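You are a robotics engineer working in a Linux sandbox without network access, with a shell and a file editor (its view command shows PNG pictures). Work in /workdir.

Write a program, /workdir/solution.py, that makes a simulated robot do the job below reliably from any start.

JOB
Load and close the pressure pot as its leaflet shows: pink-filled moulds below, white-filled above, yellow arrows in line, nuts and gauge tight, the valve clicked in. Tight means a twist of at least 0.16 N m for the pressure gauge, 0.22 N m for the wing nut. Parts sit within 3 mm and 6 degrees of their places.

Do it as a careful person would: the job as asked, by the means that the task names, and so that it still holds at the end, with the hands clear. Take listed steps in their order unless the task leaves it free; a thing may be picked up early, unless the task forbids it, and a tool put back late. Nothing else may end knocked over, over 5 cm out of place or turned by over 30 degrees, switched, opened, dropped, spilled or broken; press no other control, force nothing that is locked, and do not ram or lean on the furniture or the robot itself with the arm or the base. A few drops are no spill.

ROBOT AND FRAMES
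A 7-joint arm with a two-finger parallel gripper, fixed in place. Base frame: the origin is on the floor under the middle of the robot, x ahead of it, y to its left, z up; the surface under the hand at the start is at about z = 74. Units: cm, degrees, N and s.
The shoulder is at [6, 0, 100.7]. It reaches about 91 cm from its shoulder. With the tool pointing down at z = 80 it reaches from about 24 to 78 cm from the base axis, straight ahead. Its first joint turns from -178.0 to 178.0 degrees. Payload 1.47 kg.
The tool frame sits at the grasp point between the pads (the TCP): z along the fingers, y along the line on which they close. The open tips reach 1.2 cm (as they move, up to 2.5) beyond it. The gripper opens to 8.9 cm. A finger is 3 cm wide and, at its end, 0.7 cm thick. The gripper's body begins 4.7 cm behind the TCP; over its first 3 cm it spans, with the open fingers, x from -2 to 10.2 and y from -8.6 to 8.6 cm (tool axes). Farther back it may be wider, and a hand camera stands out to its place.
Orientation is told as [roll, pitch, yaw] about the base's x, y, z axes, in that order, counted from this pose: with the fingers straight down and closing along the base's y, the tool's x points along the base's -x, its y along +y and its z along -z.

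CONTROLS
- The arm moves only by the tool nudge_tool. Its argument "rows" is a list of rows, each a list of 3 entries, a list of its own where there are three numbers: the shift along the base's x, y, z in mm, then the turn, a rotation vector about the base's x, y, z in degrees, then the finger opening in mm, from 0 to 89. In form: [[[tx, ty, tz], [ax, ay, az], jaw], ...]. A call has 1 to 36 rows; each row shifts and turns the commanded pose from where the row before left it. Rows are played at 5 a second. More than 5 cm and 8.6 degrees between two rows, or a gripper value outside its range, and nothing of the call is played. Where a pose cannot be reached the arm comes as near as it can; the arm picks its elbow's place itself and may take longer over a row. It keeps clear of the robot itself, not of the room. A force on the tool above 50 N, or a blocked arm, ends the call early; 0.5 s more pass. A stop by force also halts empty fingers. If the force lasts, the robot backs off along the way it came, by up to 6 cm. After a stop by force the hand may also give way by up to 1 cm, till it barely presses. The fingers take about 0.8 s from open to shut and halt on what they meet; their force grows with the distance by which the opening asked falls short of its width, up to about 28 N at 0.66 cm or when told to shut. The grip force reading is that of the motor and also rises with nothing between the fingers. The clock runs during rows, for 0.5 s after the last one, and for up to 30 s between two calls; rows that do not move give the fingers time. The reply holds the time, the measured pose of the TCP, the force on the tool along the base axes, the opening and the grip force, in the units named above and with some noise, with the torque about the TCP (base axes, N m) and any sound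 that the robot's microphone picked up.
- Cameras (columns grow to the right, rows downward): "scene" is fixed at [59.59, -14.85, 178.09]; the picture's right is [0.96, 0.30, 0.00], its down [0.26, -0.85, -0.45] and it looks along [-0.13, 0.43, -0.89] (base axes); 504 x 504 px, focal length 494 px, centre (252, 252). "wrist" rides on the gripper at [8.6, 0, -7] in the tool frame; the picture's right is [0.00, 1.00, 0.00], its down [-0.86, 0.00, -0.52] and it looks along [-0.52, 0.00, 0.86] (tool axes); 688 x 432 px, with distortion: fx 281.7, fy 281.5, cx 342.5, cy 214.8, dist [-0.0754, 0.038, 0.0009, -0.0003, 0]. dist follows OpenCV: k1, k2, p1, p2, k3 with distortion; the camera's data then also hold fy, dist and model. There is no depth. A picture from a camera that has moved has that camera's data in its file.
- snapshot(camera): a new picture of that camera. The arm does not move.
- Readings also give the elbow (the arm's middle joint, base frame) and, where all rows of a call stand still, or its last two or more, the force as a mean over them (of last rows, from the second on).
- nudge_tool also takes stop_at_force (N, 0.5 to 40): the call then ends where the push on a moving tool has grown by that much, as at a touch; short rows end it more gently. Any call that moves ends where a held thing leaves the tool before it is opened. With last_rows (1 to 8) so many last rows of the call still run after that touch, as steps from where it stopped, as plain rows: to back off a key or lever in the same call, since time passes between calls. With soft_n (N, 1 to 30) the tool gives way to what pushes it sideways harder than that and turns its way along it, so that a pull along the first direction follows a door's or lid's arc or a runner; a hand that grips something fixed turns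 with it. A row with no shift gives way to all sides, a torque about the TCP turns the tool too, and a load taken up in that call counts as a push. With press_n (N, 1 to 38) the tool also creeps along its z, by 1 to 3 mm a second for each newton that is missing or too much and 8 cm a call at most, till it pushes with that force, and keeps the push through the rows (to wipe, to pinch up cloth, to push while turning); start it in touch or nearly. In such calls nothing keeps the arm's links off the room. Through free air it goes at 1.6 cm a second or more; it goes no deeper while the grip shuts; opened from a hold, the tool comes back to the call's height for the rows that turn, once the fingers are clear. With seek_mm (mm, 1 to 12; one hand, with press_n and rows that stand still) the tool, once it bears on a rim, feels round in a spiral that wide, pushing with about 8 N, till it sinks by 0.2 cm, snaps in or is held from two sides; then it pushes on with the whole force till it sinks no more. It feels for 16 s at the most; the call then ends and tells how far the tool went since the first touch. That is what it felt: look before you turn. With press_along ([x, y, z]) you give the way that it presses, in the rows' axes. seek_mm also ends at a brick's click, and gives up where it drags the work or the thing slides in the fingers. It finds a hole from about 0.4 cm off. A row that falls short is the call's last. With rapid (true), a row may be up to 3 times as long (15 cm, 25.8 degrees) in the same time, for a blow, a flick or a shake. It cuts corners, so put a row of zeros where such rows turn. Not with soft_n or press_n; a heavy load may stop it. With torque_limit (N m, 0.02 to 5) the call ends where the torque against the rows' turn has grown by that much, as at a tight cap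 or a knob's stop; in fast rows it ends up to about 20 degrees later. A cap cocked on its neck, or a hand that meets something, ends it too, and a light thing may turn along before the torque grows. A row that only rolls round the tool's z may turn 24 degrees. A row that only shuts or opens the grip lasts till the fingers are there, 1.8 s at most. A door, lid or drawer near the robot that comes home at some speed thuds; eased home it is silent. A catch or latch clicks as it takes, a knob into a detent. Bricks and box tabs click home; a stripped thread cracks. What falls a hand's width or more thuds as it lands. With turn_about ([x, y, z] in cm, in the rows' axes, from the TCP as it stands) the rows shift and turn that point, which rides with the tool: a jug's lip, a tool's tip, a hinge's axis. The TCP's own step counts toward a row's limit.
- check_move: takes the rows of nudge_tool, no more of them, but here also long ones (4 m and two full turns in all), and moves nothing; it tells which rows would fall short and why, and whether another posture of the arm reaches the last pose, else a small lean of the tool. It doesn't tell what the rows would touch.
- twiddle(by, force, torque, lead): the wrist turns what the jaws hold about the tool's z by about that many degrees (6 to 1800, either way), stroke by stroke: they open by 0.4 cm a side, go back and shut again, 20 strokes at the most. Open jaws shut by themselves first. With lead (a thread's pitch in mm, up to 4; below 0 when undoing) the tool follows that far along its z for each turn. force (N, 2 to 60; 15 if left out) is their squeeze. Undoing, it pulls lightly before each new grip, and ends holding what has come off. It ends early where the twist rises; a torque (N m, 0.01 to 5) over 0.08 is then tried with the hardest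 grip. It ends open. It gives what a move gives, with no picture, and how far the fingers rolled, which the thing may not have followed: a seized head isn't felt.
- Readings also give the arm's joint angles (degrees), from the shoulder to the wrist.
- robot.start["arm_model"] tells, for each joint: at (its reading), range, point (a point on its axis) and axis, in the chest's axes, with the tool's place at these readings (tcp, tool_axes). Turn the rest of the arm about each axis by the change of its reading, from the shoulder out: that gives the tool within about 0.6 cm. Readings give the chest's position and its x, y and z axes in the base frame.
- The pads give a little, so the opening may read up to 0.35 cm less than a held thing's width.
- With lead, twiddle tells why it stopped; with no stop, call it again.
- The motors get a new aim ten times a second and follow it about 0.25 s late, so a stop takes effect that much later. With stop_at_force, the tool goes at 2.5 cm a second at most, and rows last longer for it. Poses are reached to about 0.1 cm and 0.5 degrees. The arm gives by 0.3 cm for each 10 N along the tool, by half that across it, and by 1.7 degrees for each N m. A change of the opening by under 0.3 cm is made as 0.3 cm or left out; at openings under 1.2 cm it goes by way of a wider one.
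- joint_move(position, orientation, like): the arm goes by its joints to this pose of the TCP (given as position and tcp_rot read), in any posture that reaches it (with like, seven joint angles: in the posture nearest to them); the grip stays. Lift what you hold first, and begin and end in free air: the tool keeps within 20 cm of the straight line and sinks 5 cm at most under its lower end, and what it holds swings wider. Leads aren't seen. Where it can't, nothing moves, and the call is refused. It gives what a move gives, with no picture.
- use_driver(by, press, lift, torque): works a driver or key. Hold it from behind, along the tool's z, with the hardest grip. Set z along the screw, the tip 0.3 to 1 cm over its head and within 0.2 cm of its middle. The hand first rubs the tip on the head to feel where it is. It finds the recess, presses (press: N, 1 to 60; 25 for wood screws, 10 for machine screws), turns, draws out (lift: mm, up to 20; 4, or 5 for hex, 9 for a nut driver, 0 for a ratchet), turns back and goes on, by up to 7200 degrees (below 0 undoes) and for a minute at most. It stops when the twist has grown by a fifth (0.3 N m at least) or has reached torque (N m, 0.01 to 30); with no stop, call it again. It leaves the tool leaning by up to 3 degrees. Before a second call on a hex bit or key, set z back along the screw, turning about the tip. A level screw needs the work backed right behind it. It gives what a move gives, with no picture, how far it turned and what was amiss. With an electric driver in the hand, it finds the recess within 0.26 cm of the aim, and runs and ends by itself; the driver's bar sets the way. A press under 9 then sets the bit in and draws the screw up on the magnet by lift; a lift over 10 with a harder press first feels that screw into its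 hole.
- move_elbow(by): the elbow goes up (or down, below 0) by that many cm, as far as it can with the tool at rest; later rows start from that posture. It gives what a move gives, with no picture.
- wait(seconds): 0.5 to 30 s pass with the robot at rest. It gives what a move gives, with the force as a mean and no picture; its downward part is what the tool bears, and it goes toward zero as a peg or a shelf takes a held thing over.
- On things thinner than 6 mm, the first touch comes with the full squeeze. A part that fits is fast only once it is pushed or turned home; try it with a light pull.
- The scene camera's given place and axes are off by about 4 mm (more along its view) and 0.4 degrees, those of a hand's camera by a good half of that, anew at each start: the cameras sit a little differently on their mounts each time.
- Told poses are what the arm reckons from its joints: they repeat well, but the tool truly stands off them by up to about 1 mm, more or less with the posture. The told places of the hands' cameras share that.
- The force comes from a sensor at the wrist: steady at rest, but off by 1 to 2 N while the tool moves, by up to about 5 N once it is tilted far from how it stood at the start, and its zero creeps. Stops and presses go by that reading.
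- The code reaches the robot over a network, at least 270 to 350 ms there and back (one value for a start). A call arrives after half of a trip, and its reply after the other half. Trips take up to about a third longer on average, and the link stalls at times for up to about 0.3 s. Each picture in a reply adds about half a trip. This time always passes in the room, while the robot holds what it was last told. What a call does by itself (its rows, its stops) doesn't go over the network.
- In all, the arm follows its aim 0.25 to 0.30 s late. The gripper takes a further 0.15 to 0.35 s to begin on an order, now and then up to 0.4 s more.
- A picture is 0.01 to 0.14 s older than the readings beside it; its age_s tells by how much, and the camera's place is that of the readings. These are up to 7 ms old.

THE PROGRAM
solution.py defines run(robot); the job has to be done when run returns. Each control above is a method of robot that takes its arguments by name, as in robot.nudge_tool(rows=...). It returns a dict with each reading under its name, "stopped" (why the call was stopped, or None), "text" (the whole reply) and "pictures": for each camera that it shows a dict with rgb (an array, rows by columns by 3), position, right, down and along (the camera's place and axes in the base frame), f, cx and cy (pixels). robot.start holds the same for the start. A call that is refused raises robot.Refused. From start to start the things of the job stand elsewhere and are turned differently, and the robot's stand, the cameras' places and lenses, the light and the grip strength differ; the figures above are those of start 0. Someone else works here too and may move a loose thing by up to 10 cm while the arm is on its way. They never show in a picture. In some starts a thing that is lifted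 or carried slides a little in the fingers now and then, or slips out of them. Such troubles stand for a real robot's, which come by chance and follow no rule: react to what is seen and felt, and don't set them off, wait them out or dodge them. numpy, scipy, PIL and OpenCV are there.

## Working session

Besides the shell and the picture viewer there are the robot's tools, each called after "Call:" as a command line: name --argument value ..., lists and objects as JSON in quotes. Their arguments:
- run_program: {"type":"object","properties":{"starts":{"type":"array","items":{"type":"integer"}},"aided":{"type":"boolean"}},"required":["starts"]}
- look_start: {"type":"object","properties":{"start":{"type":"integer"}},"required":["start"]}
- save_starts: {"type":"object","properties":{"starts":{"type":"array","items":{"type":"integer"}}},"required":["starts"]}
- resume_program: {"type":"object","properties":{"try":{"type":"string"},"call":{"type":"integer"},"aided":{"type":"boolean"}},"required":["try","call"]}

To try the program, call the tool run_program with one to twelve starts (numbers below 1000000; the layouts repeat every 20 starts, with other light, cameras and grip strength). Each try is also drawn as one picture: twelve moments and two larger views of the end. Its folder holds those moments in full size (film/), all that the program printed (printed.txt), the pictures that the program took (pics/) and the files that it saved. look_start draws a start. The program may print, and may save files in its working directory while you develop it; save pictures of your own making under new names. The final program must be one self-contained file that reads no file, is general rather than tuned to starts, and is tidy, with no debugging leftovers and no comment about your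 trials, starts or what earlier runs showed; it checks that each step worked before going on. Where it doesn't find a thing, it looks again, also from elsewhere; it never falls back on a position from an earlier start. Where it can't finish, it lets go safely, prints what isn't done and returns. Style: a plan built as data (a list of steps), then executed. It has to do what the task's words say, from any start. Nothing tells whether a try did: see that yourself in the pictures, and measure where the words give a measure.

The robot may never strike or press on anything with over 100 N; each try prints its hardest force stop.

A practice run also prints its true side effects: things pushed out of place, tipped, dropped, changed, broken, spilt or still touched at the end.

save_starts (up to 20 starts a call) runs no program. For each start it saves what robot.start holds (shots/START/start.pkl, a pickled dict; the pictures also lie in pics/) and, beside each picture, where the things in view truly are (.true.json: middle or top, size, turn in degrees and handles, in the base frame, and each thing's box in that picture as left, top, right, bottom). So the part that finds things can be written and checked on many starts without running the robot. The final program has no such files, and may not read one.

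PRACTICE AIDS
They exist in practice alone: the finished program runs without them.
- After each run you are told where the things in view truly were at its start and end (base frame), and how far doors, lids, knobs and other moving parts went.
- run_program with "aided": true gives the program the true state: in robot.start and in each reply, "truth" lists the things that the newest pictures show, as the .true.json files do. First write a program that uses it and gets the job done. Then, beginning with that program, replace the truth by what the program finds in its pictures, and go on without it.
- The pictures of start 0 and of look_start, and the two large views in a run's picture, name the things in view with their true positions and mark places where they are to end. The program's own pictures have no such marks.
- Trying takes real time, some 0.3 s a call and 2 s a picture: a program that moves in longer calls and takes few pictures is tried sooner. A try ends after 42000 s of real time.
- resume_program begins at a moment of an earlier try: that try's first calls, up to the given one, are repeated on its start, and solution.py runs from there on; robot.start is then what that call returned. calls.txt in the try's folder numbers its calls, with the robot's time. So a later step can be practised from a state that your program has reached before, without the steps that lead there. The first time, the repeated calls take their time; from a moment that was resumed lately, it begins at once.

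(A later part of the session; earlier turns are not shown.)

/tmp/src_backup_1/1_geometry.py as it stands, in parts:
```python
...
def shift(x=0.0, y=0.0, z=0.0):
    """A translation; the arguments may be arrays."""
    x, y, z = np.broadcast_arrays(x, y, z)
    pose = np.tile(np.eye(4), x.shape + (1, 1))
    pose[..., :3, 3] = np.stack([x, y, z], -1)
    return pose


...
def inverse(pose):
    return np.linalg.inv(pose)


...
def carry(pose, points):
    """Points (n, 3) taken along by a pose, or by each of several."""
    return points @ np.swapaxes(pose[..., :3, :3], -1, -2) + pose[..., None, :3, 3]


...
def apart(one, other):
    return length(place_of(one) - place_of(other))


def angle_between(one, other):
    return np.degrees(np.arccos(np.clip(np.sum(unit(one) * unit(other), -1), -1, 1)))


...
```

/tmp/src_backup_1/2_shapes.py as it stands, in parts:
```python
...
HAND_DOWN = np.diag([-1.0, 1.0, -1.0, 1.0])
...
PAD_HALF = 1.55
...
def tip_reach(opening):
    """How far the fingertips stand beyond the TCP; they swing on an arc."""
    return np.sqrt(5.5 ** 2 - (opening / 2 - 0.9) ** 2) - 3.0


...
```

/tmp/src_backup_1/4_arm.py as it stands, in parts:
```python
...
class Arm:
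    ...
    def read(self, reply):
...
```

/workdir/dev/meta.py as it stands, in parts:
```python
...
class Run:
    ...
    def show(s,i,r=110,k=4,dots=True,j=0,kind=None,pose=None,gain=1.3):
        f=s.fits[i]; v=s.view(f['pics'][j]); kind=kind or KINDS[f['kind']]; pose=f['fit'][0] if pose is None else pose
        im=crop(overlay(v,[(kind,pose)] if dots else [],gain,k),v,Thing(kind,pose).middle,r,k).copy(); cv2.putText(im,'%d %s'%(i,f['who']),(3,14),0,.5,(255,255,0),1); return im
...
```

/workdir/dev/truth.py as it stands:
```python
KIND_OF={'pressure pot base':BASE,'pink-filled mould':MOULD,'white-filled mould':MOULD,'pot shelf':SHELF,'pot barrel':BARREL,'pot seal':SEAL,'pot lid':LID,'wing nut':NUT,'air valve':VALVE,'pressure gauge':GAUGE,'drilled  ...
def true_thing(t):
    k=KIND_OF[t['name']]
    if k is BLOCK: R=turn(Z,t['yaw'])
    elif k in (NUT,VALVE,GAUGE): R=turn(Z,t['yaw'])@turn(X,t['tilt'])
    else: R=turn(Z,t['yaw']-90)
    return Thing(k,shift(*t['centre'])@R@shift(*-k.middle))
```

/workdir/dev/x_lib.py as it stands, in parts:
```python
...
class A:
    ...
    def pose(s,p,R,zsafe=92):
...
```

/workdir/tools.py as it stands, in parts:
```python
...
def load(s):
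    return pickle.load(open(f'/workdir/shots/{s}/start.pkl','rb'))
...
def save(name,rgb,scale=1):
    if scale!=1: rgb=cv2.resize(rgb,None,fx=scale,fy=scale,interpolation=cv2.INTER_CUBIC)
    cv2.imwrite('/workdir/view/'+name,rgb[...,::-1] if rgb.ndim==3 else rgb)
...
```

```bash
cd /workdir && cat > /tmp/q.py <<'E'
exec(open('/workdir/dev/meta.py').read())
import re
rows=[]
for d in sorted(glob.glob('/workdir/runs/0[12]*')):
    try: M=pickle.load(open(d+'/meta.pkl','rb')); L=open(d+'/log.txt').read().split('\n')
    except Exception: continue
    for i,l in enumerate(L):
        m=re.match(r'  fit#(\d+) pick wing nut \[(\d+)\]',l)
        if not m: continue
        n=int(m[2]); C=M['calls']
        tr=[true_thing(t) for t in M['pics'][n]['truth'] if t['name']=='wing nut']
        try:
            k=[c for c in range(n+1,n+8) if c in C and C[c][0]=='wait'][0]
        except Exception: continue
        o=C[k-2][2]; tool=shift(*o['position']); tool[:3,:3]=Rotation.from_euler('xyz',o['tcp_rot'],degrees=True).as_matrix()@HAND_DOWN[:3,:3]
        if not tr: continue
        t=min(tr,key=lambda t:apart(t.pose,tool))
        if abs(t.pose[2,2])>.2: continue
        tilt=angle_between(tool[:3,2],-Z); 
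        P=carry(inverse(tool)@t.pose,np.array([[1.88,0,1.87],[-1.88,0,1.87]])); 
        if abs(P[0,1]-P[1,1])<3: continue
        zt=(inverse(tool)@t.pose)[:3,2]
        rows.append((round(tilt),d[-13:],n,P.mean(0)-[0,0,tip_reach(3.8)],zt,C[k-1][2]['grip_width'],C[k][2]['grip_width'],P[0,0]-P[1,0]))
for r in sorted(rows,key=lambda r:(r[0],r[4][0]>0)):
    if r[0]>40 or r[6]<3.4: print(r[0],r[1],r[2],r[3].round(2),r[4].round(1),r[5],r[6],round(r[7],2),'FAIL' if r[6]<3.4 else '')
print(len(rows), PAD_HALF)
E
dev/v < /tmp/q.py; sed -n 1,200p src/2_shapes.py | grep -n -i -A22 "PAD_HALF ="
```

```text
50 s/027_start69 374 [-1.37  0.45 -1.02] [-0.5  0.6 -0.6] 3.55 3.55 1.45 
50 ns/022_start2 491 [-1.33  0.05 -0.26] [0.6 0.  0.8] 3.81 3.81 0.01 
59 ns/022_start1 716 [-0.97 -0.02 -0.57] [-0.5 -0.  -0.9] 3.8 3.8 -0.03 
59 ns/022_start2 388 [-1.03 -0.09 -0.65] [-0.5 -0.  -0.9] 3.81 3.81 -0.04 
59 ns/022_start4 349 [-0.92 -0.11 -0.49] [-0.5  0.  -0.9] 3.81 3.81 0.05 
59 ns/022_start7 562 [-0.99 -0.11 -0.48] [-0.5 -0.  -0.9] 3.69 3.69 -0.0 
59 ns/022_start7 591 [-0.97 -0.01 -0.44] [-0.5  0.  -0.9] 3.69 3.69 0.01 
59 ns/022_start7 620 [-1.05  0.01 -0.54] [-0.5  0.  -0.9] 3.69 3.69 0.02 
59 /027_start176 638 [-0.91 -0.09 -0.58] [-0.5  0.  -0.9] 3.81 3.81 0.01 
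59 /027_start197 474 [-0.93  0.05 -0.56] [-0.5 -0.  -0.9] 3.79 3.79 -0.01 
59 s/027_start48 565 [-0.96 -0.1  -0.59] [-0.5 -0.  -0.9] 3.81 3.81 -0.02 
60 ns/016_start0 271 [-0.96 -0.06 -0.26] [-0.5  0.  -0.9] 0.99 0.99 0.08 FAIL
60 ns/016_start0 287 [-1.02 -0.09 -0.43] [-0.5  0.  -0.9] 0.0 0.0 -0.01 FAIL
60 ns/016_start0 303 [-0.99 -0.2  -0.42] [-0.5 -0.1 -0.9] 1.06 1.06 -0.14 FAIL
60 ns/016_start7 234 [-0.85  0.12 -0.41] [-0.5  0.  -0.9] 3.81 3.81 0.03 
60 ns/017_start0 259 [-0.9  -0.06 -0.46] [-0.5  0.  -0.9] 3.76 3.76 0.02 
60 s/017_start13 279 [-0.98 -0.07 -0.59] [-0.5  0.  -0.9] 3.72 3.72 0.01 
60 s/017_start13 397 [-0.85 -0.08 -0.52] [-0.5 -0.  -0.9] 3.72 3.72 0.0 
60 ns/017_start7 268 [-0.92  0.07 -0.49] [-0.5  0.  -0.9] 3.81 3.81 0.03 
60 ns/017_start9 261 [-0.94  0.06 -0.61] [-0.5 -0.  -0.9] 3.8 3.8 -0.01 
60 ns/017_start9 399 [-0.86  0.02 -0.46] [-0.5 -0.  -0.9] 1.09 1.09 -0.04 FAIL
60 ns/017_start9 435 [-0.87  0.11 -0.51] [-0.5 -0.  -0.9] 1.09 1.09 -0.02 FAIL
60 ns/017_start9 451 [-0.88 -0.09 -0.5 ] [-0.5 -0.  -0.9] 3.77 3.77 -0.07 
60 ns/017_start9 548 [-0.82  0.11 -0.44] [-0.5  0.  -0.9] 3.8 3.8 0.03 
60 ns/017_start9 666 [-0.81  0.07 -0.57] [-0.5 -0.  -0.9] 3.72 3.72 -0.05 
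60 ns/017_start9 704 [-0.92  0.   -0.56] [-0.5 -0.  -0.9] 3.77 3.77 -0.02 
60 ns/022_start0 521 [-0.94  0.1  -0.61] [-0.5  0.  -0.9] 3.76 3.72 0.0 
60 ns/022_start0 647 [-0.83 -0.11 -0.62] [-0.5 -0.  -0.9] 3.76 3.76 -0.03 
60 ns/022_start1 272 [-1.02  0.13 -0.63] [-0.5 -0.  -0.9] 3.73 3.73 -0.01 
60 ns/022_start1 324 [-0.97  0.05 -0.59] [-0.5  0.  -0.9] 3.75 3.75 0.0 
60 ns/022_start1 427 [-1.05 -0.01 -0.66] [-0.5  0.  -0.9] 3.73 3.73 0.05 
60 ns/022_start1 614 [-1.03 -0.06 -0.73] [-0.5  0.  -0.9] 3.73 3.73 0.02 
60 s/022_start13 293 [-0.94 -0.05 -0.68] [-0.5 -0.  -0.9] 3.76 3.76 -0.06 
60 s/022_start13 418 [-0.94 -0.08 -0.52] [-0.5  0.  -0.9] 3.76 3.76 0.01 
60 s/022_start13 447 [-0.97 -0.11 -0.51] [-0.5  0.  -0.9] 3.72 3.72 -0.02 
60 s/022_start13 578 [-0.98 -0.05 -0.62] [-0.5  0.  -0.9] 3.76 3.76 0.02 
60 s/022_start13 687 [-0.88 -0.1  -0.64] [-0.5  0.  -0.9] 3.76 3.76 0.01 
60 s/022_start15 371 [-0.96 -0.   -0.41] [-0.5  0.  -0.9] 3.82 3.82 -0.0 
60 s/022_start15 502 [-1.06 -0.07 -0.61] [-0.5  0.  -0.9] 3.74 3.74 0.0 
60 s/022_start15 631 [-1.05  0.1  -0.55] [-0.5 -0.  -0.9] 3.71 3.71 -0.01 
60 ns/022_start2 286 [-0.95 -0.1  -0.57] [-0.5  0.  -0.9] 3.75 3.75 -0.01 
60 ns/022_start2 513 [-0.95 -0.18 -0.56] [-0.5  0.  -0.9] 3.72 3.72 0.0 
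60 ns/022_start2 642 [-0.93 -0.   -0.53] [-0.5 -0.  -0.9] 3.75 3.75 -0.02 
60 ns/022_start3 263 [-0.91  0.15 -0.5 ] [-0.5  0.  -0.9] 3.74 3.74 0.04 
60 ns/022_start3 292 [-0.94  0.08 -0.49] [-0.5  0.  -0.9] 3.78 3.78 0.05 
60 ns/022_start3 394 [-0.92  0.11 -0.52] [-0.5 -0.  -0.9] 3.74 3.74 -0.0 
60 ns/022_start3 423 [-0.86  0.14 -0.42] [-0.5 -0.  -0.9] 3.74 3.74 -0.01 
60 ns/022_start3 452 [-0.9   0.15 -0.45] [-0.5  0.  -0.9] 3.74 3.74 0.0 
60 ns/022_start3 481 [-0.92  0.03 -0.48] [-0.5  0.  -0.9] 3.74 3.74 0.02 
60 ns/022_start3 606 [-0.9   0.16 -0.48] [-0.5 -0.  -0.9] 0.0 0.0 -0.04 FAIL
60 ns/022_start3 626 [-1.03  0.06 -0.67] [-0.5  0.  -0.9] 3.74 3.74 0.04 
60 ns/022_start3 728 [-0.95 -0.06 -0.5 ] [-0.5 -0.  -0.9] 3.78 3.78 -0.01 
60 ns/022_start4 247 [-0.97  0.18 -0.41] [-0.5  0.  -0.9] 3.81 3.81 0.02 
60 ns/022_start4 452 [-0.97  0.12 -0.57] [-0.5  0.  -0.9] 3.81 3.81 0.05 
60 ns/022_start4 554 [-0.82  0.04 -0.55] [-0.5  0.  -0.9] 3.81 3.81 0.03 
60 ns/022_start6 316 [-1.1  -0.18 -0.59] [-0.5  0.  -0.9] 3.77 3.77 0.02 
60 ns/022_start6 418 [-1.09  0.01 -0.58] [-0.5 -0.  -0.9] 3.8 3.8 -0.01 
60 ns/022_start6 548 [-0.83 -0.09 -0.51] [-0.5  0.  -0.9] 3.77 3.77 0.0 
60 ns/022_start7 241 [-0.88  0.06 -0.48] [-0.5  0.  -0.9] 3.81 3.81 0.03 
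60 ns/022_start7 370 [-0.94  0.09 -0.59] [-0.5  0.  -0.9] 3.75 3.75 0.01 
60 ns/022_start7 472 [-0.83 -0.08 -0.55] [-0.5 -0.  -0.9] 3.81 3.81 -0.0 
60 ns/022_start7 509 [-0.9  -0.08 -0.47] [-0.5  0.  -0.9] 1.08 1.08 0.0 FAIL
60 s/023_start13 293 [-0.93 -0.1  -0.56] [-0.5 -0.  -0.9] 3.72 3.72 -0.0 
60 s/023_start13 369 [-0.93 -0.05 -0.49] [-0.5  0.  -0.9] 3.76 3.76 0.06 
60 s/023_start13 469 [-0.93 -0.03 -0.53] [-0.5  0.  -0.9] 3.76 3.76 0.02 
60 s/023_start13 523 [-0.93 -0.07 -0.5 ] [-0.5 -0.  -0.9] 3.79 3.79 -0.01 
60 s/025_start16 693 [-0.96 -0.09 -0.56] [-0.5  0.  -0.9] 3.8 3.8 0.02 
60 /027_start111 242 [-0.9   0.02 -0.54] [-0.5 -0.  -0.9] 3.8 3.8 -0.01 
60 /027_start111 369 [-0.88 -0.01 -0.48] [-0.5 -0.  -0.9] 3.76 3.76 -0.03 
60 /027_start111 471 [-0.87  0.08 -0.45] [-0.5 -0.  -0.9] 3.8 3.8 0.01 
60 /027_start111 597 [-0.95  0.02 -0.57] [-0.5 -0.  -0.9] 3.76 3.76 -0.04 
60 /027_start132 471 [-1.09 -0.04 -0.72] [-0.5 -0.  -0.9] 3.75 3.75 -0.0 
60 /027_start132 598 [-0.92 -0.01 -0.53] [-0.5  0.  -0.9] 3.75 3.75 0.03 
60 /027_start132 721 [-1.07 -0.2  -0.68] [-0.5 -0.  -0.9] 3.75 3.75 0.02 
60 /027_start132 846 [-1.08 -0.15 -0.73] [-0.5 -0.  -0.9] 3.75 3.75 -0.05 
60 /027_start154 279 [-0.94  0.   -0.52] [-0.5  0.  -0.9] 3.77 3.77 0.01 
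60 /027_start154 406 [-0.99 -0.07 -0.58] [-0.5 -0.  -0.9] 3.77 3.77 -0.03 
60 /027_start154 535 [-0.93 -0.07 -0.55] [-0.5 -0.  -0.9] 3.71 3.71 -0.03 
60 /027_start154 638 [-0.88 -0.02 -0.43] [-0.5 -0.  -0.9] 3.8 3.8 -0.02 
60 /027_start176 263 [-0.98  0.06 -0.66] [-0.5 -0.  -0.9] 3.77 3.77 -0.03 
60 /027_start176 414 [-0.99  0.03 -0.62] [-0.5 -0.  -0.9] 3.77 3.77 -0.04 
60 /027_start197 249 [-0.99  0.05 -0.63] [-0.5  0.  -0.9] 3.79 3.79 0.02 
60 /027_start197 371 [-0.98 -0.02 -0.61] [-0.5 -0.  -0.9] 3.72 3.72 -0.03 
60 /027_start197 574 [-1.    0.04 -0.64] [-0.5  0.1 -0.9] 3.79 3.79 0.1 
60 s/027_start48 266 [-0.87 -0.15 -0.45] [-0.5 -0.  -0.9] 3.76 2.6 -0.02 FAIL
60 s/027_start48 288 [-0.84 -0.09 -0.46] [-0.5  0.  -0.9] 1.04 0.0 0.01 FAIL
60 s/027_start48 353 [-0.83 -0.11 -0.39] [-0.5  0.  -0.9] 3.76 3.76 -0.01 
60 s/027_start48 460 [-0.91 -0.11 -0.54] [-0.5  0.  -0.9] 3.81 3.81 0.02 
60 s/027_start48 688 [-0.85  0.02 -0.48] [-0.5 -0.  -0.9] 3.76 3.76 -0.03 
60 s/027_start69 273 [-0.97  0.   -0.58] [-0.5 -0.  -0.9] 3.81 3.81 -0.03 
60 s/027_start69 567 [-0.93 -0.06 -0.57] [-0.5  0.  -0.9] 3.81 3.81 0.04 
60 s/027_start69 719 [-0.96 -0.   -0.53] [-0.5 -0.  -0.9] 3.72 3.72 -0.03 
60 s/027_start90 345 [-0.93  0.   -0.53] [-0.5 -0.  -0.9] 3.76 3.76 -0.02 
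60 s/027_start90 467 [-0.93 -0.06 -0.53] [-0.5  0.  -0.9] 3.76 3.76 0.01 
60 s/027_start90 665 [-0.98 -0.   -0.6 ] [-0.5 -0.  -0.9] 3.76 3.76 0.02 
60 s/027_start90 791 [-0.87 -0.   -0.49] [-0.5  0.  -0.9] 3.76 3.72 -0.01 
60 ns/022_start1 488 [-0.07  0.11  0.79] [0.5 0.  0.9] 3.75 3.75 -0.01 
60 ns/022_start7 748 [-0.13 -0.08  0.82] [0.5 0.  0.9] 3.75 3.75 0.01 
60 s/025_start16 553 [-0.22 -0.05  0.76] [ 0.5 -0.   0.9] 3.75 3.75 0.01 
60 s/025_start16 644 [-0.19  0.13  0.79] [0.5 0.  0.9] 3.73 3.73 -0.01 
60 s/027_start69 458 [-0.23 -0.05  0.69] [0.5 0.  0.9] 3.76 3.76 0.02 
60 s/027_start90 517 [-0.15  0.04  0.92] [0.5 0.  0.9] 1.43 1.17 -0.0 FAIL
60 s/027_start90 538 [-0.19  0.02  0.75] [ 0.5 -0.   0.9] 3.72 3.72 -0.04 
61 ns/022_start0 265 [-0.88 -0.04 -0.42] [-0.5  0.  -0.9] 3.76 3.76 0.0 
61 ns/022_start0 395 [-0.88 -0.13 -0.48] [-0.5  0.  -0.9] 3.76 3.76 0.01 
61 s/022_start15 264 [-1.01 -0.01 -0.56] [-0.5 -0.  -0.9] 3.74 3.74 -0.05 
61 /027_start176 538 [-0.95  0.05 -0.54] [-0.5 -0.  -0.9] 3.77 3.77 -0.02 
61 s/027_start48 309 [-0.83 -0.1  -0.37] [-0.5 -0.  -0.9] 1.0 1.0 -0.04 FAIL
161 1.55
103:PAD_HALF = 1.55
104-WIDE_OPEN = 8.9
105-
106-
107-def tip_reach(opening):
108-    """How far the fingertips stand beyond the TCP; they swing on an arc."""
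109-    return np.sqrt(5.5 ** 2 - (opening / 2 - 0.9) ** 2) - 3.0
110-
111-
112-def slab(profile, half_x, side=1):
113-    """A piece of the hand, from its (y, z) profile and half thickness."""
114-    points = np.array(profile, float) * [side, 1]
115-    return Solid(cv2.convexHull(points.astype(np.float32))[:, 0], -half_x, half_x, frame=spin(unit(X + Y + Z) * 120))
116-
117-
118-def finger_solids(opening):
119-    y, z = opening / 2, tip_reach(opening)
120-    pieces = [([(y, z), (y + 0.7, z), (y + 0.7, z - 4.1), (y, z - 4.1)], PAD_HALF),
121-              ([(y + 0.7, z - 1.0), (y + 1.25, z - 1.1), (y + 1.4, z - 4.6), (y + 0.3, z - 4.6)], 0.95),
122-              ([(y + 1.3, z - 3.2), (y + 3.3, z - 5.5), (5.3 + 0.84 * y, -4.7 - 0.5 * y), (5.3 + 0.84 * y, -9.6),
123-                (1.5, -7.6), (y + 0.3, z - 4.6)], 1.5)]
124-    return [slab(profile, half, side) for profile, half in pieces for side in (1, -1)]
125-
```

```bash
cd /workdir && grep -n "TROUBLE\|^STEP" runs/027_start132/log.txt | head -12;  grep -n "TROUBLE\|^STEP" runs/027_start90/log.txt | head -12; dev/lg 027_start132 2 6 c | awk '/fit_in/{c++} {b[NR]=$0} /TROUBLE/{print NR}' | head
```

```text
1:STEP 0 find the parts call 0 t0 cpu1 mb101
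24:STEP 1 measure the base call 38 t90 cpu35 mb252
34:STEP 2 put a pink-filled mould on the base call 50 t117 cpu38 mb252
121:!! TROUBLE the mould does not go into its place
225:!! TROUBLE the mould does not go into its place
291:STEP 3 put a pink-filled mould on the base call 203 t515 cpu44 mb252
366:STEP 4 stand the shelf over them call 246 t629 cpu46 mb252
405:STEP 5 put a white-filled mould on the shelf call 270 t677 cpu47 mb252
450:STEP 6 put a white-filled mould on the shelf call 298 t751 cpu48 mb252
523:STEP 7 make room round the pot call 340 t875 cpu50 mb252
524:STEP 8 put the barrel on call 340 t875 cpu51 mb252
596:STEP 9 put the seal on the barrel call 381 t1009 cpu52 mb263
1:STEP 0 find the parts call 0 t0 cpu0 mb101
17:STEP 1 measure the base call 25 t60 cpu31 mb248
27:STEP 2 put a pink-filled mould on the base call 37 t91 cpu34 mb248
69:STEP 3 put a pink-filled mould on the base call 64 t141 cpu35 mb248
152:!! TROUBLE the mould does not go into its place
156:!! TROUBLE the mould slipped out
243:STEP 4 stand the shelf over them call 150 t373 cpu43 mb248
285:STEP 5 put a white-filled mould on the shelf call 175 t438 cpu44 mb248
326:STEP 6 put a white-filled mould on the shelf call 201 t490 cpu45 mb248
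368:STEP 7 make room round the pot call 228 t547 cpu46 mb248
369:STEP 8 put the barrel on call 228 t547 cpu47 mb248
409:STEP 9 put the seal on the barrel call 253 t601 cpu48 mb253
76
165
```

```bash
cd /workdir && dev/lg 027_start132 2 2 c | cut -c1-200 | sed -n 14,78p
```

```text
   c62 140s wait {'seconds': .5} > (62.80 30.12 76.91) F(-.3 .2 .2) Tz-.01 w3.84  
   c63 143s nudge 6r (0 0 20.0) 0° j34 {sf15} > (62.80 30.09 78.84) F(-.1 -.1 -.5) Tz-.02 w3.84  
 > fit_in mould
  fit#9 sight mould [64] s0.50 n146 d(.07 .01 -.02) (-.1 -1.1 .4) err(.27 -.10 -.11 -.08)
   c65 146s nudge 7r (0 0 111.4) 0° j34  > (62.81 30.11 90.02) F(.4 0 -.2) Tz-.01 w3.84  
   c66 148s joint  > (42.50 44.64 90.00) F(.3 .3 0) Tz-.01 w3.84  
   c67 153s nudge 6r (0 0 -103.2) 0° j34 {sf12} > (42.55 44.60 79.65) F(-.1 .1 -.6) Tz0.00 w3.84  
  fit#10 sight mould [68] s0.31 n146 d(.03 .05 -.01) (.8 -.9 .3) err(.15 .02 -.09 .40)
  fit#11 track_pot base [68] s0.89 n349 d(-.03 0 0) (0 0 .1) err(.12 .11 -.16 -.28)
   c69 155s nudge 2r (0 .3 -5.7) 0° j34 {sf4} > (42.56 44.66 79.20) F(.1 .1 -.3) Tz-.01 w3.84  
   c70 157s nudge 8r (-.1 -.3 -11.7) 0° j34 {sf4} > (42.55 44.69 78.71) F(-.4 -.1 .6) Tz-.02 w3.84 STOPF6
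 = lower .23
 > feel_in
   c71 175s nudge 5r (0 0 0) 0° j34 {'press_n': 8, 'seek_mm': 3} > (42.61 44.47 78.66) F(-.9 4.0 6.0) Tz-.03 w3.84  
 = feel_in False .18
   c72 176s nudge 3r (0 0 10.2) 0° j34 {sf15} > (42.59 44.38 78.97) F(2.7 7.4 -3.8) Tz-.13 w3.84  
  fit#12 sight mould [73] s0.37 n141 d(.04 .04 -.01) (2.5 -3.3 -.1) err(.21 .03 -.07 -.22)
  fit#13 track_pot base [73] s0.86 n359 d(0 0 0) (0 0 -.1) err(.12 .11 -.16 -.35)
   c74 178s nudge 2r (-.4 2.6 7.1) 1° j34 {sf6} > (42.54 44.25 79.74) F(-.1 .5 -.6) Tz-.02 w3.84  
  fit#14 sight mould [75] s0.50 n140 d(.05 .05 -.01) (4.2 -5.2 .2) err(.15 .14 -.10 -.02)
  fit#15 track_pot base [75] s0.92 n375 d(-.02 -.02 0) (0 0 .1) err(.10 .09 -.16 -.29)
   c76 180s nudge 2r (2.0 5.4 -.9) 5° j34 {sf6} > (42.69 44.84 79.69) F(.2 0 -.4) Tz-.01 w3.84  
  fit#16 sight mould [77] s0.30 n142 d(.06 .04 -.02) (3.6 -4.6 0) err(.16 .12 -.14 .23)
  fit#17 track_pot base [77] s0.85 n354 d(-.02 0 0) (0 0 0) err(.09 .09 -.16 -.25)
   c78 182s nudge 3r (-.2 -.8 -6.2) 0° j34 {sf4} > (42.69 44.69 79.05) F(-.3 .2 -.4) Tz0.00 w3.84  
   c79 184s nudge 7r (-.2 .7 -10.2) 0° j34 {sf4} > (42.69 44.78 78.80) F(-.4 -.4 1.0) Tz0.00 w3.84 STOPF5
 = lower .33
 > feel_in
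   c80 202s nudge 5r (0 0 0) 0° j34 {'press_n': 8, 'seek_mm': 3} > (42.59 44.72 78.78) F(2.6 -.6 7.3) Tz0.11 w3.84  
 = feel_in False .30
   c81 204s nudge 3r (0 0 9.0) 0° j34 {sf15} > (42.55 44.68 78.95) F(5.0 2.8 -3.8) Tz-.01 w3.84  
  fit#18 sight mould [82] s0.11 n144 d(.03 .02 -.01) (1.0 -1.3 0) err(.13 .09 -.08 -.23)
  fit#19 track_pot base [82] s0.84 n355 d(.04 .01 0) (0 0 -.1) err(.13 .09 -.16 -.37)
   c83 206s nudge 2r (1.7 .9 7.2) 2° j34 {sf6} > (42.38 44.66 79.79) F(-.4 .1 -.1) Tz-.01 w3.84  
  fit#20 sight mould [84] s0.13 n142 d(-.02 -.01 0) (.3 -.4 .2) err(.13 -.01 -.02 -.39)
  fit#21 track_pot base [84] s0.87 n364 d(-.03 -.01 0) (0 0 0) err(.09 .09 -.16 -.33)
   c85 208s nudge 1r (2.9 .9 -1.1) 1° j34 {sf6} > (42.70 44.80 79.59) F(-.2 0 -.6) Tz-.01 w3.84  
  fit#22 sight mould [86] s0.11 n145 d(-.01 -.01 0) (.5 -.7 -.1) err(.10 .02 -.12 -.62)
  fit#23 track_pot base [86] s0.87 n356 d(.02 -.03 0) (0 0 .2) err(.11 .06 -.16 -.16)
   c87 210s nudge 2r (0 -.7 -5.2) 0° j34 {sf4} > (42.71 44.77 79.12) F(-.4 .1 -.3) Tz-.01 w3.84  
   c88 212s nudge 8r (-.1 -.3 -11.0) 0° j34 {sf4} > (42.72 44.80 78.81) F(-.3 -.2 .5) Tz0.01 w3.84 STOPF5
 = lower .34
 > feel_in
   c89 229s nudge 5r (0 0 0) 0° j34 {'press_n': 8, 'seek_mm': 3} > (42.81 44.50 78.80) F(-2.2 5.5 7.0) Tz0.02 w3.84  
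 = feel_in False .32
   c90 231s nudge 3r (0 0 8.8) 0° j34 {sf15} > (42.74 44.48 79.06) F(.4 8.7 -3.5) Tz-.21 w3.84  
  fit#24 sight mould [91] s0.11 n146 d(.03 .02 -.01) (.2 -.3 -.1) err(.17 .10 -.17 -.07)
  SLID (.23 -.01 -.03) err (.19 .12 -.15 -.21)
  fit#25 track_pot base [91] s0.83 n371 d(-.01 .01 0) (0 0 -.1) err(.10 .08 -.16 -.25)
   c92 233s nudge 2r (1.2 4.4 5.6) 6° j34 {sf6} > (42.98 44.44 79.53) F(-.1 .2 -.5) Tz0.00 w3.84  
  fit#26 sight mould [93] s0.49 n140 d(-.02 -.02 .01) (1.4 -1.7 .1) err(.08 .06 -.24 -.70)
  fit#27 track_pot base [93] s0.85 n377 d(-.03 -.04 0) (0 0 -.1) err(.08 .04 -.16 -.37)
   c94 235s nudge 1r (-.9 4.7 .6) 2° j34 {sf6} > (42.97 44.91 79.71) F(0 .4 -.6) Tz0.00 w3.84  
  fit#28 sight mould [95] s0.48 n140 d(.02 .01 -.01) (1.9 -2.3 .2) err(.16 .14 -.07 -.62)
  fit#29 track_pot base [95] s0.82 n368 d(-.02 0 0) (0 0 0) err(.06 .04 -.16 -.34)
   c96 237s nudge 3r (-1.3 -.2 -7.0) 1° j34 {sf4} > (42.79 44.94 78.98) F(-.2 .2 -.4) Tz0.00 w3.84  
   c97 239s nudge 7r (.4 -.6 -10.2) 0° j34 {sf4} > (42.81 44.94 78.93) F(-.5 -.2 .6) Tz0.00 w3.84 STOPF3
 = lower .52
 > feel_in
   c98 248s nudge 5r (0 0 0) 0° j34 {'press_n': 8, 'seek_mm': 3} > (42.71 44.79 78.93) F(-.2 .3 .5) Tz0.00 w3.84 stopped in row 5: it sank and bears again, or is held from two sides;  stoppe
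 = feel_in False .51
   c99 250s nudge 2r (0 0 6.9) 0° j34 {sf15} > (42.68 44.74 79.66) F(-.4 .6 -.9) Tz0.02 w3.84  
!! TROUBLE the mould does not go into its place
 > put_back
   c100 252s nudge 6r (0 0 20.0) 0° j34 {sf15} > (42.70 44.78 81.63) F(-.7 .4 -.6) Tz0.02 w3.84  
```

```bash
cd /workdir && dev/lg 027_start90 3 3 c | cut -c1-200 | sed -n 14,82p
```

```text
 > fit_in mould
  fit#17 sight mould [76] s0.43 n147 d(-.05 -.02 0) (.2 .5 .3) err(-.09 .03 -.02 -.14)
   c77 169s nudge 5r (0 0 71.1) 0° j34  > (23.63 32.13 86.03) F(-.1 -.4 -.5) Tz0.00 w3.85  
   c78 171s joint  > (40.57 43.52 85.93) F(0 -.1 -1.0) Tz0.00 w3.85  
   c79 174s nudge 4r (0 0 -62.1) 0° j34 {sf12} > (40.51 43.52 79.74) F(-.2 -.1 0) Tz0.00 w3.85  
  fit#18 sight mould [80] s0.41 n147 d(-.08 .04 -.01) (1.1 1.3 .2) err(-.06 .06 .17 .72)
  fit#19 track_pot base [80] s0.95 n267 d(.02 0 0) (0 0 .1) err(-.02 -.10 -.07 -.35)
   c81 176s nudge 2r (.5 -.2 -5.5) 0° j34 {sf4} > (40.52 43.55 79.23) F(-.5 -.3 -.6) Tz0.00 w3.85  
   c82 178s nudge 8r (.4 -.5 -10.9) 0° j34 {sf4} > (40.55 43.48 78.99) F(-.2 -.5 .4) Tz0.00 w3.85 STOPF5
 = lower .40
 > feel_in
   c83 196s nudge 5r (0 0 0) 0° j34 {'press_n': 8, 'seek_mm': 3} > (40.41 43.47 78.88) F(8.5 .9 7.6) Tz-.13 w3.81  
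 = feel_in False .29
   c84 197s nudge 3r (0 0 9.1) 0° j34 {sf15} > (40.35 43.47 79.14) F(10.1 5.3 -3.6) Tz-.28 w3.81  
  fit#20 sight mould [85] s0.33 n146 d(-.03 -.01 0) (-.2 0 .1) err(-.04 -.03 .08 .65)
  fit#21 track_pot base [85] s0.94 n261 d(-.01 0 0) (0 0 0) err(-.03 -.09 -.07 -.35)
   c86 199s nudge 2r (2.1 .4 6.5) 2° j34 {sf6} > (39.83 43.39 79.67) F(-.1 -.6 .1) Tz0.00 w3.85  
  fit#22 sight mould [87] s0.34 n148 d(0 -.03 0) (-1.1 -1.0 0) err(-.01 -.05 .11 .36)
  fit#23 track_pot base [87] s0.93 n255 d(-.02 .01 0) (0 0 0) err(-.05 -.09 -.07 -.33)
   c88 201s nudge 2r (6.9 1.1 1.3) 1° j34 {sf6} > (40.53 43.50 79.88) F(-.4 -.1 -.3) Tz-.01 w3.85  
  fit#24 sight mould [89] s0.35 n147 d(0 -.03 0) (-.6 -.5 .1) err(-.08 -.03 .22 .66)
  fit#25 track_pot base [89] s0.94 n266 d(.01 0 0) (0 0 0) err(-.04 -.09 -.07 -.35)
   c90 204s nudge 3r (.1 .2 -6.9) 0° j34 {sf4} > (40.54 43.52 79.31) F(-.3 -.5 .7) Tz0.01 w3.85 STOPF3
 = lower .72
 > feel_in
   c91 221s nudge 5r (0 0 0) 0° j34 {'press_n': 8, 'seek_mm': 3} > (40.36 43.64 78.88) F(1.7 -2.4 9.1) Tz-.08 w3.85  
 = feel_in False .29
   c92 223s nudge 3r (0 0 9.1) 0° j34 {sf15} > (40.30 43.55 79.01) F(4.5 1.9 -3.4) Tz-.15 w3.81  
  fit#26 sight mould [93] s0.42 n146 d(-.06 .02 -.01) (.7 .8 .2) err(-.13 .07 .04 .19)
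  fit#27 track_pot base [93] s0.93 n258 d(-.01 0 0) (0 0 0) err(-.04 -.09 -.07 -.32)
   c94 225s nudge 2r (2.5 -.4 7.8) 1° j34 {sf6} > (40.30 43.54 79.91) F(-.1 -.3 -.5) Tz0.00 w3.85  
  fit#28 sight mould [95] s0.39 n146 d(-.08 .04 -.01) (.9 1.1 .2) err(-.11 .07 .14 .31)
  fit#29 track_pot base [95] s0.96 n263 d(0 0 0) (0 0 0) err(-.04 -.09 -.07 -.36)
   c96 227s nudge 1r (2.3 -.3 -1.2) 1° j34 {sf6} > (40.46 43.57 79.90) F(-.2 -.8 -.4) Tz0.00 w3.85  
  fit#30 sight mould [97] s0.39 n147 d(-.05 .03 -.01) (.6 .7 .2) err(-.09 .10 .13 .78)
  fit#31 track_pot base [97] s0.94 n263 d(.01 .01 0) (0 0 0) err(-.03 -.08 -.07 -.34)
   c98 229s nudge 3r (.9 -.4 -7.1) 0° j34 {sf4} > (40.61 43.51 79.14) F(-.6 -.5 -.3) Tz0.00 w3.85  
   c99 231s nudge 7r (-.6 .2 -10.0) 0° j34 {sf4} > (40.62 43.51 78.92) F(-.7 -.4 .3) Tz0.00 w3.85 STOPF4
 = lower .33
 > feel_in
   c100 248s nudge 5r (0 0 0) 0° j34 {'press_n': 8, 'seek_mm': 3} > (40.36 43.72 78.82) F(3.3 -1.7 8.2) Tz0.09 w3.85  
 = feel_in False .23
   c101 250s nudge 3r (0 0 9.7) 0° j34 {sf15} > (40.28 43.73 79.28) F(5.9 5.3 -4.1) Tz-.29 w3.85  
  fit#32 sight mould [102] s0.35 n148 d(-.03 0 0) (-.8 -.8 0) err(-.11 .09 .12 .28)
  fit#33 track_pot base [102] s0.93 n252 d(-.02 0 0) (0 0 0) err(.05 -.08 -.07 -.32)
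   c103 253s nudge 2r (2.6 -2.2 5.1) 3° j34 {sf6} > (40.25 43.33 79.76) F(-.3 .1 .3) Tz0.00 w3.85  
  fit#34 sight mould [104] s0.35 n147 d(-.01 -.03 0) (-1.7 -1.5 .2) err(-.10 -.02 .10 .62)
  fit#35 track_pot base [104] s0.95 n265 d(.01 -.02 0) (0 0 0) err(.06 -.10 -.07 -.31)
   c105 256s nudge 1r (2.8 1.6 .4) 1° j34 {sf6} > (40.43 43.49 79.71) F(-.8 -.3 -.2) Tz0.00 w3.85  
  fit#36 sight mould [106] s0.35 n148 d(0 -.03 0) (-1.5 -1.3 .1) err(-.07 .06 .15 .59)
  fit#37 track_pot base [106] s0.94 n266 d(0 0 0) (0 0 0) err(.05 -.10 -.07 -.35)
   c107 258s nudge 2r (1.0 .2 -5.2) 0° j34 {sf4} > (40.59 43.51 79.23) F(.2 -.2 -.4) Tz0.00 w3.85  
   c108 259s nudge 8r (-.6 -.1 -10.9) 0° j34 {sf4} > (40.58 43.51 79.22) F(-.4 -.4 .5) Tz0.01 w3.85 STOPF3
 = lower .63
 > feel_in
   c109 277s nudge 5r (0 0 0) 0° j34 {'press_n': 8, 'seek_mm': 3} > (40.61 43.52 78.82) F(-2.8 4.2 6.2) Tz0.07 w3.85  
 = feel_in False .23
   c110 278s nudge 3r (0 0 9.7) 0° j34 {sf15} > (40.57 43.38 79.14) F(-1.1 6.1 -3.4) Tz0.11 w3.81  
!! TROUBLE the mould does not go into its place
 > put_back
   c111 280s nudge 6r (0 0 20.0) 0° j34 {sf15} > (40.79 42.99 81.22) F(-.7 -.2 .6) Tz0.00 w3.41 stopped in row 6: the held thing left the tool; the commanded pose is  stopped in row 6: the h
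!! TROUBLE the mould slipped out
   c112 282s nudge 4r (0 0 30.0) 0° j34  > (40.83 43.02 84.25) F(-.4 -.5 .3) Tz0.00 w3.41  
 > find_pot
   c113 284s nudge 1r (0 0 0) 0° j89  > (40.84 43.02 84.23) F(-.4 -.5 .4) Tz0.00 w8.89  
   c114 288s joint  > (44.41 45.60 93.79) F(-.5 -.4 .5) Tz0.03 w8.89  
   c116 293s joint  > (42.39 47.17 93.82) F(-.6 -.2 .7) Tz-.02 w8.89  
  fit#38 track_pot base [115, 117] s0.97 n785 d(-.02 -.01 0) (0 0 -.1) err(.03 -.11 -.07 -.44)
   c118 296s joint  > (38.44 40.06 92.54) F(.1 -.4 .6) Tz0.04 w8.89  
```

```bash
cd /workdir && cat > /tmp/q.py <<'E'
exec(open('/workdir/dev/meta.py').read())
a=Run('027_start132'); b=Run('027_start90')
ims=[a.show(i,r=300,k=3) for i in (9,10,12)]+[b.show(i,r=300,k=3) for i in (17,18,20)]
ims=[cv2.resize(i,(520,520)) for i in ims]
T.save('a.png',np.vstack([np.hstack(ims[:3]),np.hstack(ims[3:])]))
E
dev/v < /tmp/q.py
```

```text
(no output)
```

View /workdir/view/a.png

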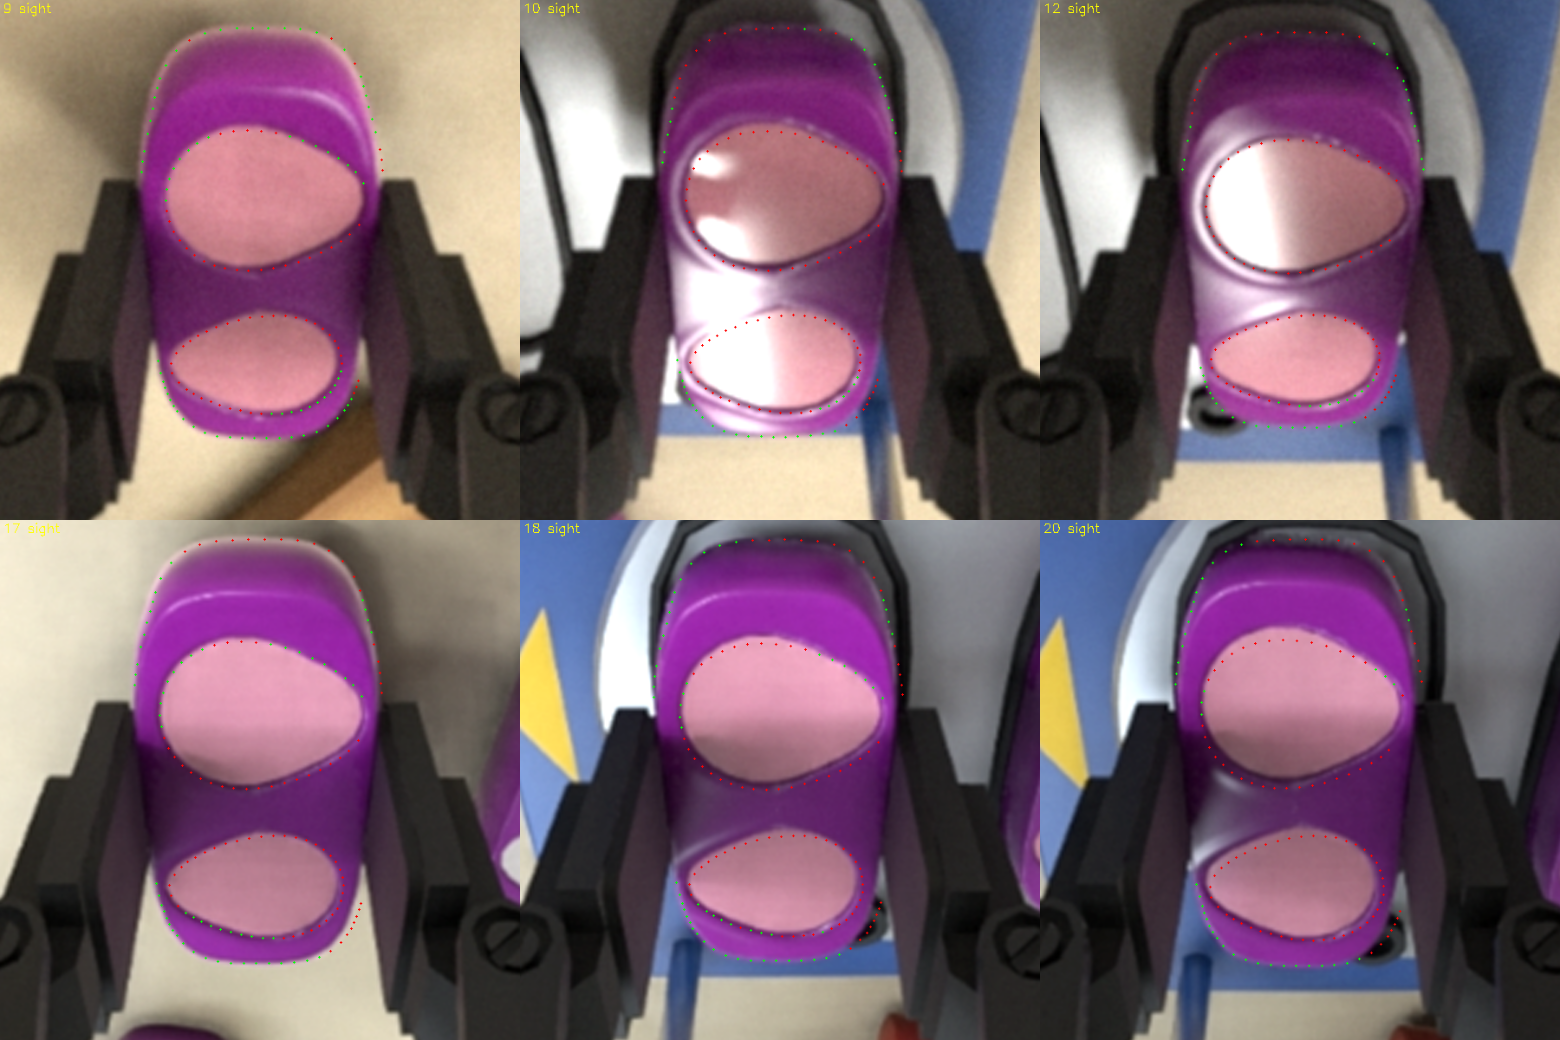

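```bash
cd /workdir && cat src/8_scene.py
```

```text
# ---------------------------------------------------------------- keeping track of things

INVENTORY = ((BASE, 1), (LEAFLET, 1), (LID, 1), (SHELF, 1), (SEAL, 1), (BARREL, 1), (MOULD, 4), (GAUGE, 1), (VALVE, 1),
             (NUT, 4), (BLOCK, 1))
WORK_AREA = (-25, -60), (105, 100)
IN_BLOCK = 0.9


class Scene:
    """Where things are, and the looking that keeps this true. `hints` are places where a missing kind of thing may be."""

    def __init__(self, arm, mover):
        self.arm, self.mover, self.eye, self.table, self.hints = arm, mover, None, None, {}
        self.things = [Thing(kind) for kind, count in INVENTORY for _ in range(count)]
        self.base = self.things[0]
        self.base.seat = BASE_SEAT

    def known(self, *left_out):
        return [thing for thing in self.things if thing.pose is not None and thing not in left_out]

    def loose(self, kind):
        return [thing for thing in self.things if thing.kind is kind and not thing.seat]

    def pot(self):
        return [thing for thing in self.things if thing.seat]

    def occupant(self, seat):
        return next((thing for thing in self.things if thing.seat is seat), None)

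    def seat_pose(self, seat):
        """Where a seat is, also while its support is still missing."""
        support = self.occupant(seat.support)
        return (support.pose if support else self.seat_pose(seat.support)) @ seat.place

    def relief(self, *left_out):
        return Relief(self.known(*left_out))

    def view(self):
        return View(self.arm.picture(), self.eye, self.arm.width)

    def look(self, target, distance, slant=0, side=0):
        """Takes the empty hand to where its camera sees the target."""
        relief = self.relief()
        self.mover.travel(self.mover.viewpoint(target, distance, relief, slant, side), relief, opening=WIDE_OPEN)
        return self.view()

    def overview(self, reach=51, bearing=0):
        """Pictures of the whole table, from an arc high over it."""
        pictures = []
        for angle in np.arange(-30, 96, 25) + bearing:
            pose = (shift(*self.mover.chain.shoulder[:2]) @ turn(Z, angle) @ shift(reach, 0, TABLE + 32)
                    @ turn(Z, 180) @ turn(Y, 31) @ HAND_DOWN)
            self.mover.travel(pose, self.relief(), opening=WIDE_OPEN)
            pictures.append(self.arm.picture())
        self.eye = self.eye or Eye(pictures)
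        return [View(picture, self.eye, WIDE_OPEN) for picture in pictures]

    def search_table(self, wanted):
        """Finds the wanted things anywhere on the table, looking again from elsewhere if need be."""
        for reach, bearing in ((51, 0), (60, 12), (42, -12)):
            wanted = self.find(wanted, self.overview(reach, bearing), *WORK_AREA, 0.4)
            if not wanted:
                break
        return wanted

    def taken(self, candidate, others):
        """Whether another thing is known to be where the candidate would be."""
        return any(length(carry(other.pose, other.kind.rough_skin)[:, :2] - candidate.middle[:2]).min() < 0.7
                   for other in others if {candidate.kind, other.kind} != {GAUGE, BLOCK})

    def settle(self, kind, pose, views):
        """Fits a thing that rests on the table, or a gauge that may stand in the drilled block."""
        floors = (0, IN_BLOCK) if kind is GAUGE and pose[2, 2] > 0.9 else (0,)
        fits = [fit_resting(kind, raised(pose, floor), views, reaches=(5, 3, 2, 2)) for floor in floors]
        return max(fits, key=lambda fit: fit.support)

    def find(self, wanted, views, low, high, cell):
        """Looks for the wanted things in a part of the table, and gives those that are not there."""
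        missing = list(wanted)
        for kind, count in INVENTORY:
            if not any(thing.kind is kind for thing in missing) or kind is LEAFLET and self.base in missing:
                continue
            yaws = heading(self.base.middle - self.mover.chain.shoulder) + np.arange(-60, 61, 3) if kind is LEAFLET else None
            top, candidates = TopMap(views, low, high, cell), []
            for rest in range(len(kind.rests)):
                for score, pose in top.search(kind, rest, count + 2, yaws=yaws):
                    if score > 0.15:
                        fit = self.settle(kind, pose, views)
                        candidates.append((score * fit.support * min(fit.samples / 60, 1), Thing(kind, fit.pose)))
            candidates.sort(key=lambda pair: -pair[0])
            for worth, candidate in candidates:
                seekers = [thing for thing in missing if thing.kind is kind]
                if seekers and worth > (0.44 if kind is NUT else 0.22) and not self.taken(candidate, self.known(*missing)):
                    thing = min(seekers, key=lambda t: 0 if t.pose is None else length(t.middle - candidate.middle))
                    self.adopt(thing, candidate.pose, views)
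                    missing.remove(thing)
            same = [thing for thing in self.known(*missing) if thing.kind is kind]
            self.hints[kind] = [candidate.middle for _, candidate in candidates if not self.taken(candidate, same)][:3]
        return missing

    def adopt(self, thing, pose, views):
        """Notes where a thing was found, and for a mould that shows its filling, the colour of that."""
        if thing.kind is MOULD and pose[2, 2] > 0.9:
            fills = carry(pose, np.vstack([np.c_[circle(0.6, 0, y), np.full(24, 1.6)] for y in FILLS]))
            before = thing.pinkness if thing.pose is not None and apart(thing.pose, pose) < 1 else 0.0
            thing.pinkness = max([before] + [view.share('pink', fills) or 0 for view in views])
        thing.pose, thing.fallen = pose, False

    def survey(self):
        """Finds all things, and the part of the table that they span."""
        missing = [thing for thing in self.search_table(self.things) if thing.kind is not BLOCK]
        if missing:
            raise Trouble('could not find: ' + ', '.join(thing.kind.name for thing in missing))
        points = np.vstack([carry(thing.pose, thing.kind.rough_skin) for thing in self.known()])
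        self.table = cv2.convexHull(points[points[:, 2] < TABLE + 2, :2].astype(np.float32))

    def calibrate(self):
        """Measures the base from several sides, and with it how the camera sits on the hand."""
        for _ in range(3):
            self.locate(self.base)
            views = [self.look(place_of(self.base.pose) + 2 * Z, distance, slant, side) for slant, side, distance in
                     ((0, 0, 27), (30, -90, 27), (30, 90, 27), (-15, 45, 25), (30, 0, 24))]
            fit = fit_edges(BASE, self.base.pose, views, (1, 1, 0.1, 0.1, 0.1, 10), None, (8, 6, 4, 2.5, 2, 2), True)
            if fit.support > 0.8:
                self.base.pose = fit.pose
                return
            self.eye.mount = np.eye(4)
        raise Trouble('could not measure the base')

    def gone(self, thing, view):
        """Whether the view shows that a thing is no longer where it was."""
        view = view.without(other for other in self.known(thing) if other.middle[2] > thing.middle[2] + 0.3)
        if view.share('table', thing.middle[None]) is None:
            return False
        fit = fit_resting(thing.kind, thing.pose, [view], 0.5, reaches=(6, 3, 2))
        return fit.samples > 30 and fit.support < 0.25

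    def locate(self, thing):
        """Measures a loose thing from close by, and makes sure of its neighbours. Searches if it has moved."""
        over_pot = not thing.seat and length((thing.middle - self.base.middle)[:2]) < 10
        if (over_pot or thing.fallen) and self.search_round(thing, thing.middle) and thing.fallen:
            return
        for side in (0, 60, -60, 30):
            expected = thing.middle
            view = self.look(expected, 16 + 0.9 * thing.kind.radius, abs(side) / 4, side)
            near = [other for other in self.known(thing) if length(other.middle - expected) < 14 + other.kind.radius]
            moved = [other for other in near if not other.seat and other.kind is not LEAFLET and self.gone(other, view)]
            span = 12 + thing.kind.radius
            missing = self.find([thing] + moved, [view], expected - span, expected + span, 0.2)
            if missing:
                missing = self.search_table(missing)
                if thing in missing:
                    break
            elif length(thing.middle - expected) < 3:
                return
        places = [] if thing.seat else [thing.middle, self.base.middle] + self.hints.get(thing.kind, [])
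        if not any(self.search_round(thing, place) for place in places):
            raise Trouble(f'could not find the {thing.kind.name}')

    def search_round(self, thing, middle):
        """Looks for a loose thing near a place, however it lies: on the table, on the pot or askew on other things."""
        kind, floors = thing.kind, [0]
        if length((middle - self.base.middle)[:2]) < 22:
            floors += [PLATE_TOP, DISC_TOP] + [self.occupant(seat).pose[2, 3] + top - TABLE for seat, top in
                                               ((SHELF_SEAT, SHELF_TOP), (LID_SEAT, LID_TOP)) if self.occupant(seat)]
        alike = [other for other in self.known(thing) if other.kind in (kind, LEAFLET)]
        views = [self.look(middle, 22 + kind.radius, slant, side).without(alike) for slant, side in ((0, 0), (28, -70), (28, 70))]
        top = TopMap(views, middle - 14, middle + 14, 0.2)
        level = [fit_resting(kind, pose, views) for floor in floors for rest in range(len(kind.lies))
                 for score, pose in top.search(kind, rest, 2, floor) if score > 0.15]
        fits = level + [fit_edges(kind, pose, views, FREE, None, (10, 7, 4, 2.5, 2))
                        for pose in [thing.pose, *search_askew(kind, views, middle, 14)]]
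        colours = colour_match(kind, np.array([fit.pose for fit in fits]) @ shift(*kind.middle), views,
                               [colour_layers(kind, view, 0.5) for view in views])
        worths = np.array([fit.support * min(fit.samples / 100, 1) for fit in fits]) + np.minimum(colours, 1.1) / 2
        worths[len(level):] -= 0.08
        fit = fits[worths.argmax()]
        if worths.max() < 0.6 or fit.support < 0.45:
            return False
        found = Thing(kind, fit.pose)
        sunk = self.relief(thing).height(found.middle[None]) - found.lowest
        self.adopt(thing, raised(fit.pose, sunk if 0 < sunk < 0.35 else 0), views)
        thing.fallen = worths.argmax() >= len(level) or not thing.at_rest
        return True

    def uncovered(self, thing, views):
        """The views without what stands higher than a thing."""
        higher = [other for other in self.known(thing) if other.kind is not LEAFLET and other.pose[2, 3] > thing.pose[2, 3] + 0.3]
        return [view.without(higher) for view in views]

    def move_pot(self, part, pose):
        """Notes a new pose of one part of the pot; after more than a slight change the others go along."""
        change, skin = pose @ inverse(part.pose), carry(part.pose, part.kind.rough_skin)
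        for thing in self.pot() if length(carry(change, skin) - skin).max() > 0.3 else [part]:
            thing.pose = change @ thing.pose

    def track_pot(self, seat, views):
        """Brings the pose of the part in a seat up to date. False if the views don't show it there."""
        part = self.occupant(seat)
        fit = fit_resting(part.kind, part.pose, self.uncovered(part, views), 0.25)
        if fit.support > 0.45:
            self.move_pot(part, fit.pose)
        return fit.support > 0.27 or fit.samples < 40

    def find_pot(self):
        """Makes sure of where the pot stands, by its lid or else by its base, and searches if it has moved."""
        part = self.occupant(LID_SEAT) or self.base
        for _ in range(3):
            views = [self.look(place_of(part.pose), 30, 20, side) for side in (-60, 60)]
            if self.track_pot(part.seat, views):
                return
            middle, views = place_of(part.pose), [view.without(self.known(*self.pot())) for view in views]
            pose = TopMap(views, middle - 24, middle + 24, 0.3).search(part.kind, 0, floor=middle[2] - TABLE)[0][1]
            self.move_pot(part, fit_resting(part.kind, pose, views).pose)
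        raise Trouble('could not find the pot')

    def inspect(self, thing, support=None):
        """Measures a part on the pot from two sides, and with it the part in the seat `support`."""
        views = [self.look(thing.middle, 17 + thing.kind.radius, 25, side) for side in (-60, 60)]
        if support and not self.track_pot(support, views):
            raise Trouble('the pot has moved')
        return fit_edges(MOULD_IN_TRAY if thing.kind is MOULD else thing.kind, thing.pose, self.uncovered(thing, views), FREE)
```

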